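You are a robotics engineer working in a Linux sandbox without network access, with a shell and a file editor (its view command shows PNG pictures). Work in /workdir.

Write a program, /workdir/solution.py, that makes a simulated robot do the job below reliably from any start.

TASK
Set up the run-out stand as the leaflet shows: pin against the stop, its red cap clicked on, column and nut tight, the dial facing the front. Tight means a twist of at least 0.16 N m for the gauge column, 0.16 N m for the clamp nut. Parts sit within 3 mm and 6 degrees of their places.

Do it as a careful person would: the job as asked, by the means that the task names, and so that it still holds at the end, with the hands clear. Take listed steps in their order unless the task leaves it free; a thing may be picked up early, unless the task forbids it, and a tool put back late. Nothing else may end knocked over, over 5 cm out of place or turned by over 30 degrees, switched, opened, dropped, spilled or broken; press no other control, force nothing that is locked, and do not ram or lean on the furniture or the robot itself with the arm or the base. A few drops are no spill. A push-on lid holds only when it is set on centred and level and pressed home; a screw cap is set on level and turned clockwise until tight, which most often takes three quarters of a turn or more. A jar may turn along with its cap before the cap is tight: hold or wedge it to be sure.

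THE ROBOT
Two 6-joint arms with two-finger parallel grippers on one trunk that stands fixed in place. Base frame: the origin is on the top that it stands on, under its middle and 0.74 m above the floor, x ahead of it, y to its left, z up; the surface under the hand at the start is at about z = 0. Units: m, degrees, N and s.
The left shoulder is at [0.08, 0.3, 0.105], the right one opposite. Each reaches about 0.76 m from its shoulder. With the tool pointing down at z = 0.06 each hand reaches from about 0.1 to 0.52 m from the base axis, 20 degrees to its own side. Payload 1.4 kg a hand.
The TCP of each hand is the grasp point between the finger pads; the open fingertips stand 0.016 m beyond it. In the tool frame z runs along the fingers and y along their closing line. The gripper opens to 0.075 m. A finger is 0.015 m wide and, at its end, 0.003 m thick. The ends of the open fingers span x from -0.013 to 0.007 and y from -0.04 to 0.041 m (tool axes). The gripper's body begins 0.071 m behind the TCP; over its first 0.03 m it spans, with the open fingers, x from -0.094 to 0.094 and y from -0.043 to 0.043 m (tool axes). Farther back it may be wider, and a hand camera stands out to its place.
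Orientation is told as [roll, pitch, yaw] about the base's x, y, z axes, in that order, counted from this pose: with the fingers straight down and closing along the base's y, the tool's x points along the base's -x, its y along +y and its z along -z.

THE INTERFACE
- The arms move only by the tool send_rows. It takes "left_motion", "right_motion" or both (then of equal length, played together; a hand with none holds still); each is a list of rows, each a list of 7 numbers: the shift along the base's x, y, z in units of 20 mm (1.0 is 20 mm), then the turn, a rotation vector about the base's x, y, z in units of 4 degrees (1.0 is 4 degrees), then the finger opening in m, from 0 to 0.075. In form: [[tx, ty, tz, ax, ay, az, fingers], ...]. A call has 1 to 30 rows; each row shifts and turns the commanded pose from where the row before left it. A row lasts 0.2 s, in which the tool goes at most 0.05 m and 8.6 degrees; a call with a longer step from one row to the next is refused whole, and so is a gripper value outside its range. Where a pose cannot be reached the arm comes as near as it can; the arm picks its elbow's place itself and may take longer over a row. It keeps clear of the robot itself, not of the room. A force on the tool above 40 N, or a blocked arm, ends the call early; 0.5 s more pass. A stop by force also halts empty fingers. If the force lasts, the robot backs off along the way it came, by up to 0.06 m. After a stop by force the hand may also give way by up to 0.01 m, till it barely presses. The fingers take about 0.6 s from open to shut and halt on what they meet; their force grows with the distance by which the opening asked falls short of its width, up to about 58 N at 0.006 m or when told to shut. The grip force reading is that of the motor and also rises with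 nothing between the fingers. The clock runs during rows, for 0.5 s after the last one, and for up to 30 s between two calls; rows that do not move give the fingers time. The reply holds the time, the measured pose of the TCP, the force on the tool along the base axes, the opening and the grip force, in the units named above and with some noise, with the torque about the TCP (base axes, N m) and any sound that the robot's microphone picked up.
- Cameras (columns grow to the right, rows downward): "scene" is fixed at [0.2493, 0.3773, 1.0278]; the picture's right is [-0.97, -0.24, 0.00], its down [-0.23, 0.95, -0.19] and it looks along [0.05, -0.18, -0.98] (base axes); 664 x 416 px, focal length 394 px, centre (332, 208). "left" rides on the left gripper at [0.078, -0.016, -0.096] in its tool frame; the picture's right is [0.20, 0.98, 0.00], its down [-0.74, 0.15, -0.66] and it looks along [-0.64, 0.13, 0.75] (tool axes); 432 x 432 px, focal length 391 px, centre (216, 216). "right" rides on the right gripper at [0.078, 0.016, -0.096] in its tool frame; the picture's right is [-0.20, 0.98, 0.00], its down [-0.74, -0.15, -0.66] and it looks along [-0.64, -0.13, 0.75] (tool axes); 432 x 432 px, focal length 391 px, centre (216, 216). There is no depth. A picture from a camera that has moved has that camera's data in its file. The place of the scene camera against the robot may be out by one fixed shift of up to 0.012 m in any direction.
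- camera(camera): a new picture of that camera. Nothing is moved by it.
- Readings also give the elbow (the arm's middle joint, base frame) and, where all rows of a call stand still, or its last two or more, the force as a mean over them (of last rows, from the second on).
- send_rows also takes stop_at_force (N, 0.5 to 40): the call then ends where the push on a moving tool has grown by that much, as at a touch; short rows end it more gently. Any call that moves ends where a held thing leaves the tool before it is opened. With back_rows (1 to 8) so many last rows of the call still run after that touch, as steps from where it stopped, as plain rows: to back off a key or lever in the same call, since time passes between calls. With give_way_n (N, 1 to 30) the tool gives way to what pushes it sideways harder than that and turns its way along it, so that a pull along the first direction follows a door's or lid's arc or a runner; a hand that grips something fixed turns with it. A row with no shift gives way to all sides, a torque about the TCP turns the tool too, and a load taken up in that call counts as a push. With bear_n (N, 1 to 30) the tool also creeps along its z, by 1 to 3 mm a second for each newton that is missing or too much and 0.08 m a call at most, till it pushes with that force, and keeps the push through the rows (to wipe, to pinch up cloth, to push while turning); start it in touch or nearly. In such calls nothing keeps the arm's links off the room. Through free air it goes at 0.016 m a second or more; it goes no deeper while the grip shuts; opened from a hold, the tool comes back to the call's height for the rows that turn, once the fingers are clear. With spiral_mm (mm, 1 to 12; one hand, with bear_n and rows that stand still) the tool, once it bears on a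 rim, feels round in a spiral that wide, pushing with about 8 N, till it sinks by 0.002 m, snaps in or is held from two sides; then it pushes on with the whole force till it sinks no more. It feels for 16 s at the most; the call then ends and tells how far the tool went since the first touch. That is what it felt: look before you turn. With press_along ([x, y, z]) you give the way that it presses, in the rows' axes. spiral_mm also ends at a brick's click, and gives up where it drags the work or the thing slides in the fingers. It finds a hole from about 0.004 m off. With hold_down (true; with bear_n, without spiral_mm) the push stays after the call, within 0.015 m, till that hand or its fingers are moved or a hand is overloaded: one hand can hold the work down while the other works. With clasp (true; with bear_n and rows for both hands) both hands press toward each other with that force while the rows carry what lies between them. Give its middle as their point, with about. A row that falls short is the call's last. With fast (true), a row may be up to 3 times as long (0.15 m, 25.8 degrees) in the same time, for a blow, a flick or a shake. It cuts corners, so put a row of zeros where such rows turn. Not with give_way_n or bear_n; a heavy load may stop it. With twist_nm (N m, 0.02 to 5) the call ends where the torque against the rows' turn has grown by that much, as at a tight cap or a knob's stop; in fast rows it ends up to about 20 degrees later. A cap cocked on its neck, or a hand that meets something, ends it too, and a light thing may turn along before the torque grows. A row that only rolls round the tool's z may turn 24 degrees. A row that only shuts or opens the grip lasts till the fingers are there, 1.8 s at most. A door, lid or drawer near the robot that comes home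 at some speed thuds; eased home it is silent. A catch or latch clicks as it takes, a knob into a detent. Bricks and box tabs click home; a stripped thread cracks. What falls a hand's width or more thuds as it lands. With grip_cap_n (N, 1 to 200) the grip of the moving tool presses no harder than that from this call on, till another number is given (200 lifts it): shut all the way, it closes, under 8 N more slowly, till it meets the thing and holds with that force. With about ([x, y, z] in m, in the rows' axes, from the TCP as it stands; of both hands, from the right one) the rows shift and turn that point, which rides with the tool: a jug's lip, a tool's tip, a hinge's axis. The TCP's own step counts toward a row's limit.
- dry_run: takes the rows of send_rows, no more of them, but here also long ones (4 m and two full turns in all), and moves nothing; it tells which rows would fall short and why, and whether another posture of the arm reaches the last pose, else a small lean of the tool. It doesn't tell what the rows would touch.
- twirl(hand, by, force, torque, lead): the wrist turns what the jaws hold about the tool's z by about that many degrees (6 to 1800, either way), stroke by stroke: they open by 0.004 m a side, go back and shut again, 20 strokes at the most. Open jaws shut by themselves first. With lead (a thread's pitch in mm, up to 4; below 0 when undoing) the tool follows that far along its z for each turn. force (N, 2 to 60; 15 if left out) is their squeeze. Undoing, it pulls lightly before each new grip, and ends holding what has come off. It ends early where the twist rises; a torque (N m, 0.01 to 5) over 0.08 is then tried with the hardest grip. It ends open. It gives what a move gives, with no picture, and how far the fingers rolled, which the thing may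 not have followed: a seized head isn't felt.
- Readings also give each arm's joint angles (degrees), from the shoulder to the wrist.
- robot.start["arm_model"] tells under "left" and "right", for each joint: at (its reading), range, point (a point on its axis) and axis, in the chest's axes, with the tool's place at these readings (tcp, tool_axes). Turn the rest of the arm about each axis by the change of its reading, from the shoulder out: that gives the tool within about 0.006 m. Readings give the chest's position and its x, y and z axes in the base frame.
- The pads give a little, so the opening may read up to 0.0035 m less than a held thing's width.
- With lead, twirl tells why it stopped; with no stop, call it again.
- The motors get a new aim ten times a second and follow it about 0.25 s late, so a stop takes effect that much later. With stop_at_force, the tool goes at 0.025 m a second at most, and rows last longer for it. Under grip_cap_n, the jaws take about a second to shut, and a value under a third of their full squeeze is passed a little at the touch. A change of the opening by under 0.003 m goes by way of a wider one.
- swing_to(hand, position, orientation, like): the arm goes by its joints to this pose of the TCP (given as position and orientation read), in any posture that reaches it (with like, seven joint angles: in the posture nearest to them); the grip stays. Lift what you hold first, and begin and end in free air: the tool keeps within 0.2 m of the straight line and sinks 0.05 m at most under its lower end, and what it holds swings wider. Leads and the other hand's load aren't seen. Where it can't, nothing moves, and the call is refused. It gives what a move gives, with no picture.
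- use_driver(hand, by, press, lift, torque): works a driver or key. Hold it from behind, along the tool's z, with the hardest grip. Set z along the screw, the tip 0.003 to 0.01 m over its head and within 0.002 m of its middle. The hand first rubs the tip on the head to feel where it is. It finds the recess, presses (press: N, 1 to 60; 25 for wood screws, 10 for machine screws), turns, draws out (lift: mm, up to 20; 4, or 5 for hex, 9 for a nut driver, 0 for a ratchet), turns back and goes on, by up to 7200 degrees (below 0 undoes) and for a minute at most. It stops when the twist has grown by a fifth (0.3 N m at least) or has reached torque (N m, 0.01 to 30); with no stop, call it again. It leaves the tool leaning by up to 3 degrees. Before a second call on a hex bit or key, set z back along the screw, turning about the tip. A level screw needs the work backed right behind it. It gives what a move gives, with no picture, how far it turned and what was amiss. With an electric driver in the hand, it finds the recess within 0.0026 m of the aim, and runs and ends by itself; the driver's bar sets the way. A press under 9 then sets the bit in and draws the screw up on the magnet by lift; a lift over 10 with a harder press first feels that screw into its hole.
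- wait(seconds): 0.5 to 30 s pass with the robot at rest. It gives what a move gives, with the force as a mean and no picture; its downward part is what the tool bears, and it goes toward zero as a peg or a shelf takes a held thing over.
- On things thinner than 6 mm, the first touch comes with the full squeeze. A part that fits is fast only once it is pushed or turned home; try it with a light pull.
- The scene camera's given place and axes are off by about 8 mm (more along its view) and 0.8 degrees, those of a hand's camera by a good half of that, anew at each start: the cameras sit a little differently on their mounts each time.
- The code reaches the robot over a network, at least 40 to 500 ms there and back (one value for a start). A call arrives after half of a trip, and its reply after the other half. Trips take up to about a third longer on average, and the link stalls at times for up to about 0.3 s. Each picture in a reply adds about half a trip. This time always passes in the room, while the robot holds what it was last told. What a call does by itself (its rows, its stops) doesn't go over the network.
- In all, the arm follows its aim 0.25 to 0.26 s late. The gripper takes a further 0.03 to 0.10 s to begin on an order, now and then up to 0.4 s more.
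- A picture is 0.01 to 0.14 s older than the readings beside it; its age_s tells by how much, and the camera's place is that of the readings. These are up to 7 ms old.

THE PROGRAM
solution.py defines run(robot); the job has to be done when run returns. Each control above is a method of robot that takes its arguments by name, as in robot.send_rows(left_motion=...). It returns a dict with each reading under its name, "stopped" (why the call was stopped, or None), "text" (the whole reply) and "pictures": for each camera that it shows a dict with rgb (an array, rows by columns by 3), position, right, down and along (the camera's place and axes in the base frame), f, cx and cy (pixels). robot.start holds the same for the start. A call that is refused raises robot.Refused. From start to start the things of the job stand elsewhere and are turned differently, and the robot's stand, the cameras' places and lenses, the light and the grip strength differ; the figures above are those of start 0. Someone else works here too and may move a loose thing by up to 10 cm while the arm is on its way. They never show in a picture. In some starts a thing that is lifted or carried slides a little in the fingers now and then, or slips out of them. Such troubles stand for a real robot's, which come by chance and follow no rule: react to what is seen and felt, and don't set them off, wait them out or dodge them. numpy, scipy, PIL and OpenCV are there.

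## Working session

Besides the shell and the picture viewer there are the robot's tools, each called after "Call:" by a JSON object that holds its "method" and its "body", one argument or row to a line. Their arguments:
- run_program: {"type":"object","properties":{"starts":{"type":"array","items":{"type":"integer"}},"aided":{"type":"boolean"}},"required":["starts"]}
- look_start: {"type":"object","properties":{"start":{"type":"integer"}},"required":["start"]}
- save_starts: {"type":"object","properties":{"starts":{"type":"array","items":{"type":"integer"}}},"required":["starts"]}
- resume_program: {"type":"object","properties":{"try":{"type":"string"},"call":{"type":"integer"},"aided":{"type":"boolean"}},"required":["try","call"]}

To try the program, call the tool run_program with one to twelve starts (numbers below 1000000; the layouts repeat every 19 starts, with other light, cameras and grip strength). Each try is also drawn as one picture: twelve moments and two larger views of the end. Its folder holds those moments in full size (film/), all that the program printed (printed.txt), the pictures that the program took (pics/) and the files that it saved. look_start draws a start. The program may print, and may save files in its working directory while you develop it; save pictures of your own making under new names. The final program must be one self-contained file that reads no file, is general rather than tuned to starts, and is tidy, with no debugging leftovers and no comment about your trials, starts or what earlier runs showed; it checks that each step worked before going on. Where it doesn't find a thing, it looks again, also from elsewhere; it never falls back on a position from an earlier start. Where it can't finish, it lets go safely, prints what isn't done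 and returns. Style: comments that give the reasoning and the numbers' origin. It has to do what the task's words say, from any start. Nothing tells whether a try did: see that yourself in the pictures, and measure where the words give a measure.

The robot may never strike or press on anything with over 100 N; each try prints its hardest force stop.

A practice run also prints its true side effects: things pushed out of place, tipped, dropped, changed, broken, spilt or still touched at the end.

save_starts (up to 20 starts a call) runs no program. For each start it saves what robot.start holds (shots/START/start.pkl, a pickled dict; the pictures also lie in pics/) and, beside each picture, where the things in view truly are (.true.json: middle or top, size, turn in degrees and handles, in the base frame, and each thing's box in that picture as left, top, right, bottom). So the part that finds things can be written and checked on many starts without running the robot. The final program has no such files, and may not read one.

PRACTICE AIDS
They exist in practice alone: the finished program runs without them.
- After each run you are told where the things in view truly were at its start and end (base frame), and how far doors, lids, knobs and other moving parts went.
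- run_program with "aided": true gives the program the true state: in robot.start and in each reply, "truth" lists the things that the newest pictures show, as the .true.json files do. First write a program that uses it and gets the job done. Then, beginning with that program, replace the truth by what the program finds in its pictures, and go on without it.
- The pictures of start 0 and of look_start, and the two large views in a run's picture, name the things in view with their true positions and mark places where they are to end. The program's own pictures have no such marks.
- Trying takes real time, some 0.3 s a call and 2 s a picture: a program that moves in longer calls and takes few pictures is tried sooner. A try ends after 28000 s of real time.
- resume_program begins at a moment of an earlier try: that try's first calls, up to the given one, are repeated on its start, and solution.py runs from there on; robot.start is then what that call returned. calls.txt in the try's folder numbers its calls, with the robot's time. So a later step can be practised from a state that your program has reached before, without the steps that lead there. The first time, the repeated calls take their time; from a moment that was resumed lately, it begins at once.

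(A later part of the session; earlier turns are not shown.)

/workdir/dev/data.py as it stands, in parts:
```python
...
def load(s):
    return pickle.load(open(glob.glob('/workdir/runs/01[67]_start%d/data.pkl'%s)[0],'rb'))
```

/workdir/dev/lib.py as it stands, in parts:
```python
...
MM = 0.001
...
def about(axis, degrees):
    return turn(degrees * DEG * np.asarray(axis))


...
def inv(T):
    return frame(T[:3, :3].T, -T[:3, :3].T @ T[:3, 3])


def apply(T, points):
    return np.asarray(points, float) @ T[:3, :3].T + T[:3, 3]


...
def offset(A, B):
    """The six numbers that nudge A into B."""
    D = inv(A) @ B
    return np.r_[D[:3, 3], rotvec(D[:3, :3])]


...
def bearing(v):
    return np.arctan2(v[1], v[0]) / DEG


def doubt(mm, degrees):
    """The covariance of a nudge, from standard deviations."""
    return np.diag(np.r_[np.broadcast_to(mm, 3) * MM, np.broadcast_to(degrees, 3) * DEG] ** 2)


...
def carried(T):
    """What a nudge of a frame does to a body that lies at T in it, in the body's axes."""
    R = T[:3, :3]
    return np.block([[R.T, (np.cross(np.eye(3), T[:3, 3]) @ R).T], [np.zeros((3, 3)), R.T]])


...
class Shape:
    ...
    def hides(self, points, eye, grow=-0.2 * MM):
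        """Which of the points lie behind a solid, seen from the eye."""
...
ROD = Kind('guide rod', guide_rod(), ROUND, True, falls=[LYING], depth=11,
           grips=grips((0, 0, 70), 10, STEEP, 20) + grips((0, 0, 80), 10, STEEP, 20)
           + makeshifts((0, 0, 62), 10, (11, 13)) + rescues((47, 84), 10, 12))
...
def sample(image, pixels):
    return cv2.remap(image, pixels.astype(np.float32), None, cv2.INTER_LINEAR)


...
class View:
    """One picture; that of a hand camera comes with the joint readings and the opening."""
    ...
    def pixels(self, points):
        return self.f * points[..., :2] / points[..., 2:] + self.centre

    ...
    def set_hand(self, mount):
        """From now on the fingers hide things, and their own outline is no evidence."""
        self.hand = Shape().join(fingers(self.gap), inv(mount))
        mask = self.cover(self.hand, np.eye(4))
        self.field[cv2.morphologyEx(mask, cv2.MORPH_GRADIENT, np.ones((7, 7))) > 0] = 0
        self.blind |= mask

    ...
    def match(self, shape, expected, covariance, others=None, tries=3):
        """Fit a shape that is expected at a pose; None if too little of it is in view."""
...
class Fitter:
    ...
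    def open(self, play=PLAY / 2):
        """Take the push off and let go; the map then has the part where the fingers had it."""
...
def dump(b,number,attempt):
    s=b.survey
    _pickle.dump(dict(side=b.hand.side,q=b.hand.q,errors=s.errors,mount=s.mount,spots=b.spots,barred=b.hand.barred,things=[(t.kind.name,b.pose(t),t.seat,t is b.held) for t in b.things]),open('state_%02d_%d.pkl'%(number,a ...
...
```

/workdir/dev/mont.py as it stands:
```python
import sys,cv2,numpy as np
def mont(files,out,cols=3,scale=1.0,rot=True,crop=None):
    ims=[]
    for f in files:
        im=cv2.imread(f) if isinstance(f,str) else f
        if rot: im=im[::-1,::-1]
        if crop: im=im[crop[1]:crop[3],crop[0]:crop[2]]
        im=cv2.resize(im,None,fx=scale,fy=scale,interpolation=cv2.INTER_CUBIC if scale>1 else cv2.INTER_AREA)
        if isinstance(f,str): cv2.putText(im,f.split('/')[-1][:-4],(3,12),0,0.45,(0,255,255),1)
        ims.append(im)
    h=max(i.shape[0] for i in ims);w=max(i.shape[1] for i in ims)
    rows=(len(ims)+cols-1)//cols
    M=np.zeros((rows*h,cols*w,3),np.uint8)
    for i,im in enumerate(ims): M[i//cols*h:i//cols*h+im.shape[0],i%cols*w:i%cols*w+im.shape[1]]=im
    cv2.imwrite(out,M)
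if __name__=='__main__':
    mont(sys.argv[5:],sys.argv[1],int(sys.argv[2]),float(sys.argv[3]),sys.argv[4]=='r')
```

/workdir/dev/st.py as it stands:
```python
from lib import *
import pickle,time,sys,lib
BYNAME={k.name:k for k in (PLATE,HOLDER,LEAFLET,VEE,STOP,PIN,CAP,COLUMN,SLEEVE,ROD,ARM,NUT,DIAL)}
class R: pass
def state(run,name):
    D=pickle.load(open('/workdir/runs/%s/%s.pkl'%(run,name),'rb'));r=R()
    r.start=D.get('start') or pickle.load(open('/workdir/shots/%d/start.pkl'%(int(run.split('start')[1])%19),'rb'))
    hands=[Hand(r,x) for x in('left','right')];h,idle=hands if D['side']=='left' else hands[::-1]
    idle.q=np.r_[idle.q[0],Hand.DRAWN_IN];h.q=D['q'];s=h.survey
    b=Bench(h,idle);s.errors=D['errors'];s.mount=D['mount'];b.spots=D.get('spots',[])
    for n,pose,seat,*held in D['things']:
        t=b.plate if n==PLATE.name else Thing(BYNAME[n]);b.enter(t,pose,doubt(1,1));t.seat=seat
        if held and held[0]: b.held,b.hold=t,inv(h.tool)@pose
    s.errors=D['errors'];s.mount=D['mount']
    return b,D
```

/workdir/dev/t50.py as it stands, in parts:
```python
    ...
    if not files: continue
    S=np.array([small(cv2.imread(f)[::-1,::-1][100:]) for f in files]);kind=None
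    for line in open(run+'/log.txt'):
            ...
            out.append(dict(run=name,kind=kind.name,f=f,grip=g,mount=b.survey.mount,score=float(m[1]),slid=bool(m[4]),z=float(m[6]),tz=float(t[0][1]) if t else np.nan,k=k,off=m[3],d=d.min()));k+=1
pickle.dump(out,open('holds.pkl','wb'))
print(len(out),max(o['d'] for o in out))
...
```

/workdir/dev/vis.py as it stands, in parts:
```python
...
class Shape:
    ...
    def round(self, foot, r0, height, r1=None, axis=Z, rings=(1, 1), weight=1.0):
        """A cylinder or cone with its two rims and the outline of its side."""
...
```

```bash
cd /workdir/tmp; cat > ../dev/t51.py <<'E'
from st import *
import json
from PIL import Image
H=[o for o in pickle.load(open('holds.pkl','rb')) if o['kind']==ROD.name]
print(len(H),np.histogram([o['d'] for o in H],[0,.5,1,1.5,2,3,5,50])[0])
H=[o for o in H if o['d']<1.5]
tiles=[]
for o in H[::max(1,len(H)//40)][:40]:
    p=json.load(open(o['f'][:-3]+'json'));rgb=np.array(Image.open(o['f']))[...,:3];p['rgb']=rgb;v=View(p,np.zeros(6),0.0089)
    T=inv(o['mount'])@inv(o['grip']);c=v.pixels(apply(T,[0,0,.088])).round().astype(int)
    t=np.pad(rgb,((60,60),(60,60),(0,0)))[c[1]:c[1]+120,c[0]+20:c[0]+100][::-1,::-1]
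    t=cv2.resize(t,None,fx=2,fy=2,interpolation=cv2.INTER_CUBIC);cv2.putText(t,'%s %d'%(o['run'][1:].replace('start',''),o['grip'][2,3]*1000),(2,14),0,.5,(255,255,0));tiles.append(t)
while len(tiles)%10: tiles.append(0*tiles[0])
Image.fromarray(np.concatenate([np.concatenate(tiles[i:i+10],1) for i in range(0,len(tiles),10)])).save('m.jpg',quality=90)
E
python ../dev/t51.py
```

```text
249 [  0   0   0   0   0   0 249]Traceback (most recent call last):
  File "/workdir/tmp/../dev/t51.py", line 14, in <module>
    Image.fromarray(np.concatenate([np.concatenate(tiles[i:i+10],1) for i in range(0,len(tiles),10)])).save('m.jpg',quality=90)
                    ~~~~~~~~~~~~~~^^^^^^^^^^^^^^^^^^^^^^^^^^^^^^^^^^^^^^^^^^^^^^^^^^^^^^^^^^^^^^^^^^^
ValueError: need at least one array to concatenate
```

View /workdir/tmp/m.jpg

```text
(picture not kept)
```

```bash
cd /workdir/tmp; sed -i 's/\[::-1,::-1\]\[100:\]/[::-1,::-1][50:]/' ../dev/t50.py; python ../dev/t50.py | head -1;  python ../dev/t51.py
```

```text
437 0.4245709123757903
249 [249   0   0   0   0   0   0]
```

View /workdir/tmp/m.jpg

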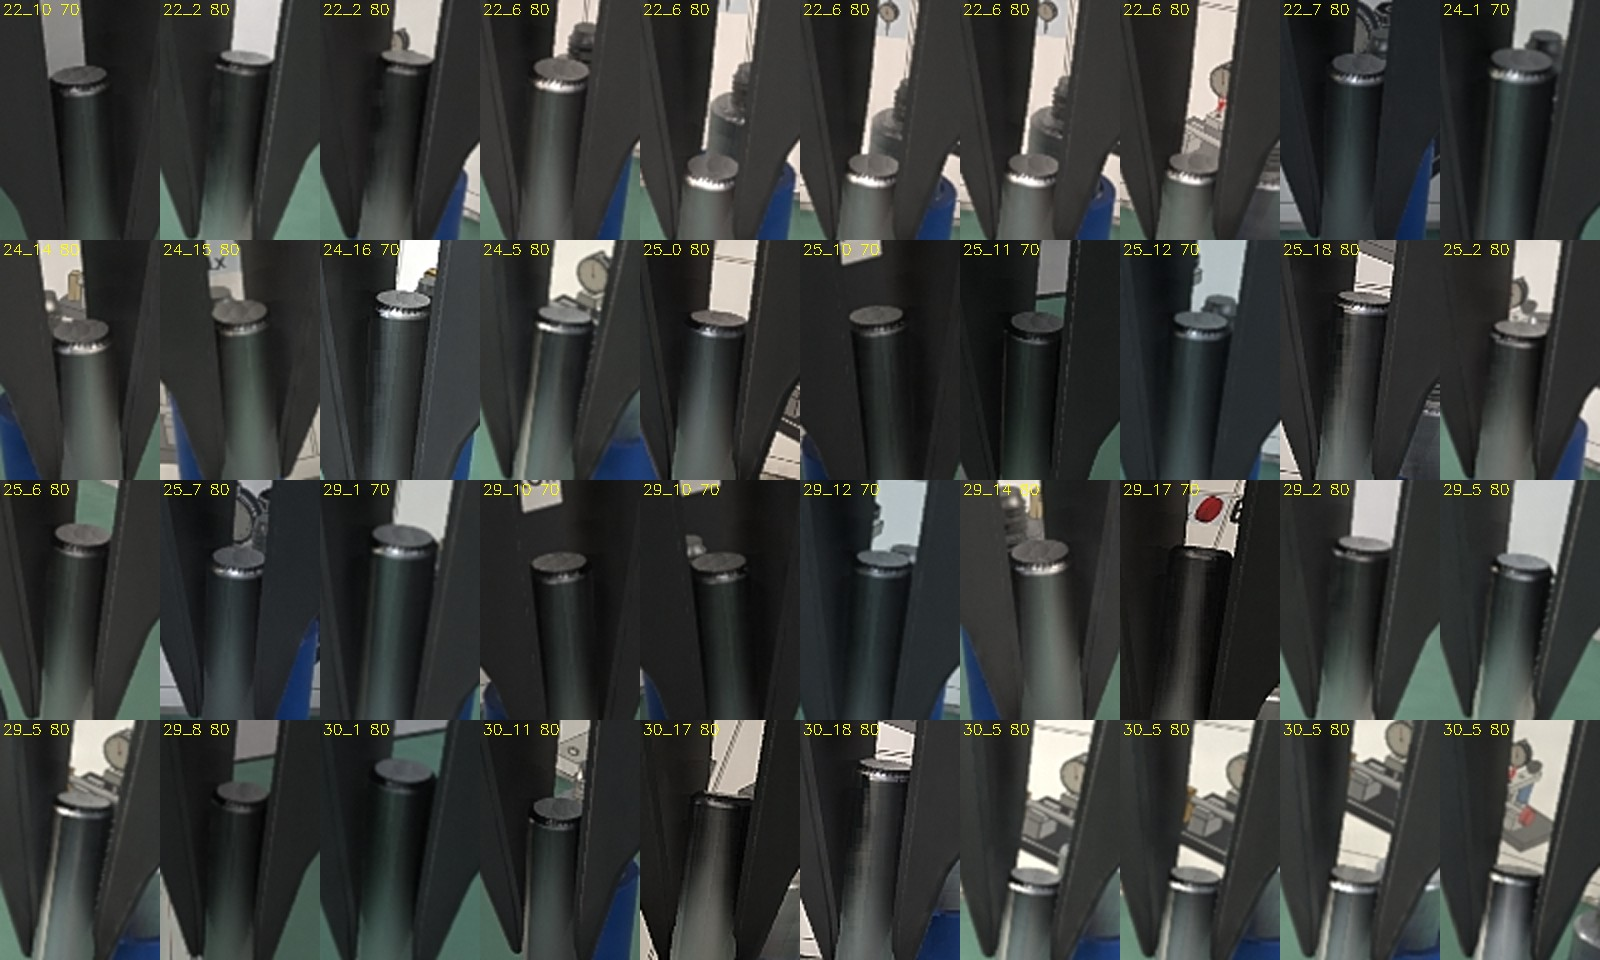

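```bash
cd /workdir; sed -n '/^class Shape/,$p' src/a_geometry.py
```

```text
class Shape:
    """The edges that a camera can see of a body, and the convex solids that it fills.

    It is built in millimetres and kept in metres.
    """
    PLANES = 14         # enough for a twelve-sided stand-in for a cylinder

    def __init__(self, spacing=1.5):
        self.spacing = spacing
        self.edges = np.zeros((0, 10))      # point, tangent, the point that must be in view, weight
        self.sides = np.zeros((0, 9))       # of round bodies: axis point, axis, radius, slope, weight
        self.solids = np.zeros((0, self.PLANES, 4))
        self.corners = []

    def _add_edge(self, points, tangents, lift, weight):
        rows = np.c_[points * MM, tangents, (points + lift) * MM, np.full(len(points), weight)]
        self.edges = np.r_[self.edges, rows]
        return self

    def line(self, a, b, lift=(0, 0, 0), weight=1.0):
        a, b = np.array(a, float), np.array(b, float)
        n = max(1, round(np.linalg.norm(b - a) / self.spacing))
        points = a + np.outer((np.arange(n) + 0.5) / n, b - a)
        return self._add_edge(points, np.tile(unit(b - a), (n, 1)), lift, weight)

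    def loop(self, points, lift=(0, 0, 0), weight=1.0):
        for a, b in zip(points, np.roll(points, -1, 0)):
            self.line(a, b, lift, weight)
        return self

    @staticmethod
    def _spokes(axis, n):
        u = unit(np.cross(axis, [0.6, 0.48, 0.64]))
        a = np.arange(n)[:, None] * 2 * np.pi / n
        return np.cos(a) * u + np.sin(a) * np.cross(axis, u)

    def ring(self, centre, radius, axis=Z, sunk=0.0, weight=1.0):
        """A circle; sunk is its depth below the face, as at the foot of a hole's chamfer."""
        spokes = self._spokes(axis, max(16, round(2 * np.pi * radius / self.spacing)))
        return self._add_edge(centre + radius * spokes, np.cross(axis, spokes), sunk * axis, weight)

    def solid(self, points):
        points = np.asarray(points, float) * MM
        planes = np.unique(ConvexHull(points).equations.round(6), axis=0)
        self.solids = np.r_[self.solids, planes[None, np.arange(self.PLANES) % len(planes)]]
        self.corners.append(points)
        return self

    def block(self, low, high):
        return self.solid(list(itertools.product(*zip(low, high))))

    def prism(self, outline, along):
        """The edges of an outline drawn out along a vector."""
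        near = np.asarray(outline, float)
        for point in near:
            self.line(point, point + along)
        return self.loop(near).loop(near + along)

    def box(self, low, high):
        (x0, y0, z0), (x1, y1, z1) = low, high
        self.prism([(x0, y0, z0), (x1, y0, z0), (x1, y1, z0), (x0, y1, z0)], (0, 0, z1 - z0))
        return self.block(low, high)

    def lathe(self, profile, origin=(0, 0, 0), axis=Z, weight=1.0):
        """A round body from (radius, height, weight of the rim there) along its side."""
        origin = np.asarray(origin, float)
        for radius, height, rim in profile:
            if rim:
                self.ring(origin + height * axis, radius, axis, weight=rim * weight)
        for (r0, h0, _), (r1, h1, _) in zip(profile, profile[1:]):
            if h1 - h0 < 0.5:
                continue
            n = max(1, round((h1 - h0) / self.spacing))
            s = (np.arange(n) + 0.5) / n
            centres = origin + np.outer(h0 + s * (h1 - h0), axis)
            self.sides = np.r_[self.sides, np.c_[centres * MM, np.tile(axis, (n, 1)), (r0 + s * (r1 - r0)) * MM,
                                                 np.tile([(r1 - r0) / (h1 - h0), weight], (n, 1))]]
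            spokes = self._spokes(axis, 12)
            self.solid(np.r_[origin + h0 * axis + r0 * spokes, origin + h1 * axis + r1 * spokes])
        return self

    def join(self, other, T):
        """Take in another shape that lies at T."""
        R, e, s = T[:3, :3].T, other.edges, other.sides
        self.edges = np.r_[self.edges, np.c_[apply(T, e[:, :3]), e[:, 3:6] @ R, apply(T, e[:, 6:9]), e[:, 9]]]
        self.sides = np.r_[self.sides, np.c_[apply(T, s[:, :3]), s[:, 3:6] @ R, s[:, 6:]]]
        return self.fill(other, T)

    def fill(self, other, T):
        """Take in only the solids of another shape."""
        self.solids = np.r_[self.solids, other.solids @ inv(T)]
        self.corners = self.corners + [apply(T, c) for c in other.corners]
        return self

    def distance(self, points):
        """From each point to the nearest solid; a little too small off the corners."""
        return (np.tensordot(points, self.solids[..., :3], (-1, -1)) + self.solids[..., 3]).max(-1).min(-1)

    def hides(self, points, eye, grow=-0.2 * MM):
        """Which of the points lie behind a solid, seen from the eye."""
        normals, offsets = self.solids[..., :3], self.solids[..., 3] - grow
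        start, end = (np.tensordot(p, normals, (-1, -1)) + offsets for p in (points, eye))
        with np.errstate(divide='ignore', invalid='ignore'):
            t = start / (start - end)
        enter = np.where(start > 0, np.where(end < 0, t, 2.0), 0.0).max(2)
        leave = np.where((end > 0) & (start <= 0), t, 1.0).min(2)
        return (enter < leave).any(1)

    def outline(self, eye):
        """Points, tangents and weights of the edges that are seen from the eye."""
        centre, axis = self.sides[:, :3], self.sides[:, 3:6]
        radius, slope, weight = self.sides[:, 6:].T[:, :, None]
        up = ((eye - centre) * axis).sum(1, keepdims=True)
        out = eye - centre - up * axis
        cos = (radius + slope * up) / np.linalg.norm(out, axis=1, keepdims=True)
        rows = [self.edges]
        for sin in np.sqrt(np.maximum(0, 1 - cos ** 2)) * [[[-1]], [[1]]]:
            spoke = cos * unit(out) + sin * np.cross(axis, unit(out))
            points = centre + radius * spoke
            rows.append(np.c_[points, unit(axis + slope * spoke), points, weight][abs(cos[:, 0]) < 1])
        rows = np.concatenate(rows)
        rows = rows[~self.hides(rows[:, 6:9], eye)]
        return rows[:, :3], rows[:, 3:6], rows[:, 9]
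```

```bash
cd /workdir/tmp; cat > ../dev/t53.py <<'E'
from st import *
import json
from PIL import Image
H=[o for o in pickle.load(open('holds.pkl','rb')) if o['kind']==ROD.name]
out=[]
for o in H:
    p=json.load(open(o['f'][:-3]+'json'));p['rgb']=np.array(Image.open(o['f']))[...,:3];v=View(p,np.zeros(6),0.0089);v.set_hand(o['mount'])
    hold=inv(o['grip']);E=inv(o['mount'])@hold
    spread=carried(hold)@doubt([2,0.4,2],[0.7,5,0.7])@carried(hold).T
    m=v.match(ROD.shape,E,spread)
    if not m or m.score<0.5: continue
    T=m.pose;eye=inv(T)[:3,3]
    zs=np.arange(50,120,0.5);spokes=np.array([about(Z,bearing(eye)+a)[:,0] for a in range(-30,31,10)])
    pts=apply(T,(5*spokes+zs[:,None,None]*Z)*MM)
    prof=sample(v.tone,v.pixels(pts)).mean(2)
    hid=v.hand.hides(pts.reshape(-1,3),np.zeros(3)).reshape(pts.shape[:2])
    out.append(dict(o,prof=prof,hid=hid,run0=offset(E,T)[2]/MM,len=m.length,sc=m.score))
pickle.dump(out,open('prof.pkl','wb'));print(len(out))
E
python ../dev/t53.py; cat > ../dev/t54.py <<'E'
import pickle,numpy as np,sys
O=pickle.load(open('prof.pkl','rb'));zs=np.arange(50,120,0.5)
rows=[]
for o in O:
    p=o['prof'].mean(1);c=abs(p[3:]-p[:-3])/((p[3:]+p[:-3])/2+25);z=(zs[3:]+zs[:-3])/2+o['run0']
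    rows.append((o,z,c))
for thr in (.08,.12,.16,.2,.25):
    e=[]
    for o,z,c in rows:
        ok=(z>o['grip'][2,3]*1000-14)&(c>thr);top=z[ok.argmax()] if ok.any() else np.nan
        e.append(top)
    e=np.array(e);print(thr,np.histogram(e,[50,70,76,80,84,88,90,92,94,96,98,102,120])[0],np.isnan(e).sum())
thr=float(sys.argv[1]);last=None
for o,z,c in rows:
    ok=(z>o['grip'][2,3]*1000-14)&(c>thr);top=z[ok.argmax()] if ok.any() else np.nan
    if o['run']!=last: print('\n',o['run'][1:].replace('start',''),'z%d'%(o['grip'][2,3]*1000),end=' ');last=o['run']
    print('%.0f(%.0f)'%(top-92.5,o['tz']-o['z']-1),end=' ')
E
python ../dev/t54.py .16
```

```text
247
0.08 [ 1 25 53  9  0  2 38 71 39  7  0  2] 0
0.12 [ 0  3 39 15  0  1 40 76 61  9  1  2] 0
0.16 [ 0  3 38 16  0  1 39 73 63 11  1  2] 0
0.2 [ 0  3 38 16  0  1 39 67 68 12  1  2] 0
0.25 [ 0  3 37 17  0  1 38 65 67 16  1  2] 0

 22_10 z70 -0(-2) 0(0) 0(1) 
 22_11 z80 1(-1) 0(-0) 0(-2) 
 22_2 z80 4(-0) 3(1) 3(1) 3(1) 3(2) 3(6) 3(1) 4(1) 3(1) 
 22_6 z80 1(-0) 2(0) 2(-1) 2(-0) 2(-1) -15(-15) -15(-15) -14(-11) -13(-11) -15(-11) -14(-11) -15(-11) -15(-9) -14(-7) -13(-10) -14(-9) -13(-10) -14(-8) -14(-10) -13(-10) -14(-10) -13(-6) -14(-6) -13(-5) -14(-6) -14(-6) -13(-5) -13(-6) -13(-6) -13(-4) -11(-1) 
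 22_7 z80 2(1) 2(-0) 3(-0) 
 22_8 z80 1(3) 1(-2) 1(-1) 
 24_1 z70 2(-4) 2(1) 2(1) 
 24_13 z80 -3(-2) -2(-2) -2(-2) 
 24_14 z80 -1(-2) -1(3) -1(2) 
 24_15 z80 1(-4) 2(1) 2(2) 2(2) 3(1) 2(-1) 2(-1) 2(-0) 4(-1) 
 24_16 z70 2(-0) 3(-2) 3(-2) 
 24_4 z80 -0(-1) -1(-1) -1(-1) 
 24_5 z80 2(-1) -0(-0) 0(-1) 0(-0) 1(0) 0(-1) 
 25_0 z80 -0(1) 0(2) 0(1) -1(1) 0(3) 0(1) 0(2) 
 25_10 z70 -1(-2) -1(1) -1(0) 0(1) 0(2) -1(1) -0(1) 
 25_11 z70 -1(0) -17(-3) -17(-3) -17(-3) 
 25_12 z70 -0(-0) 0(-1) -1(-1) 
 25_17 z80 2(0) 2(0) 2(0) 2(0) 
 25_18 z80 3(-0) 3(1) 3(1) 3(2) 
 25_2 z80 -2(-2) -1(-0) -1(1) -2(0) 
 25_3 z80 0(1) 1(-4) 1(-1) 1(-2) 1(-1) 
 25_6 z80 4(-1) 3(-1) 3(-0) 3(-1) 
 25_7 z80 0(-0) 1(-1) 1(-1) 
 25_9 z70 -2(-1) -2(2) -1(-0) -2(-0) 
 29_1 z70 1(-3) 2(0) 2(2) 3(0) 3(1) 4(1) 
 29_10 z70 -1(-1) -1(1) -0(1) 2(2) -1(1) -1(1) -0(1) 1(1) 
 29_11 z80 -2(0) -2(-1) -2(-1) 
 29_12 z70 1(-1) 0(-1) 0(-1) 
 29_14 z80 1(-1) 1(3) 2(2) 2(2) 2(2) 3(2) 1(-0) 2(1) 1(1) 2(1) 
 29_17 z70 1(-1) 1(0) 1(0) 
 29_18 z80 13(1) 19(2) 
 29_2 z80 2(-1) 2(1) 2(1) 2(1) 2(0) 2(1) 
 29_5 z80 0(-1) -1(0) -1(0) -0(0) -1(1) 0(1) -1(-1) 0(-1) 1(1) 
 29_7 z80 -0(-1) 0(0) 1(-0) 
 29_8 z80 1(-2) 2(-2) 3(-1) 
 29_9 z70 0(-1) 1(-1) 1(-1) 
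 30_1 z80 3(-2) 5(0) 4(-0) 5(-0) 
 30_11 z80 -2(1) -1(0) -1(0) 
 30_15 z80 1(-3) 2(-0) 2(0) 
 30_17 z80 -0(-1) 0(-0) 0(-1) 0(1) -0(0) 
 30_18 z80 6(-1) 5(2) 4(1) 5(2) 
 30_5 z80 0(-1) -0(0) 1(0) -0(0) -14(-15) -14(-15) -13(-16) -12(-16) -13(-14) -13(-15) -14(-13) -11(-14) -12(-14) -13(-16) -12(-4) -12(-2) -14(-1) -14(-3) -13(-3) -12(-4) -14(-3) -14(-5) -13(-2) -11(-3) -11(-1) -11(-4) -11(-1) -12(-2) -10(-1) -12(-3) -10(-2) -10(-0) 
 30_7 z80 1(-2) 2(-0) 2(-0) 
 30_8 z80 -2(0) -2(-1) -2(-1) 
```

```bash
cd /workdir; python dev/mont.py tmp/m.jpg 3 0.8 0 runs/030_start7/d133*.jpg runs/030_start11/d147*.jpg runs/030_start11/d149*.jpg; python - <<'E'
import cv2
a=cv2.imread('/workdir/runs/030_start11/pics/000_scene.png')
m=cv2.imread('/workdir/tmp/m.jpg')
c=cv2.resize(a[60:260,330:560],None,fx=3,fy=3,interpolation=cv2.INTER_CUBIC)
import numpy as np
h=max(m.shape[0],c.shape[0]);pad=lambda x:np.pad(x,((0,h-x.shape[0]),(0,0),(0,0)))
cv2.imwrite('/workdir/tmp/m.jpg',cv2.resize(np.concatenate([pad(m),pad(c)],1),None,fx=.7,fy=.7,interpolation=cv2.INTER_AREA))
E
```

```text
(no output)
```

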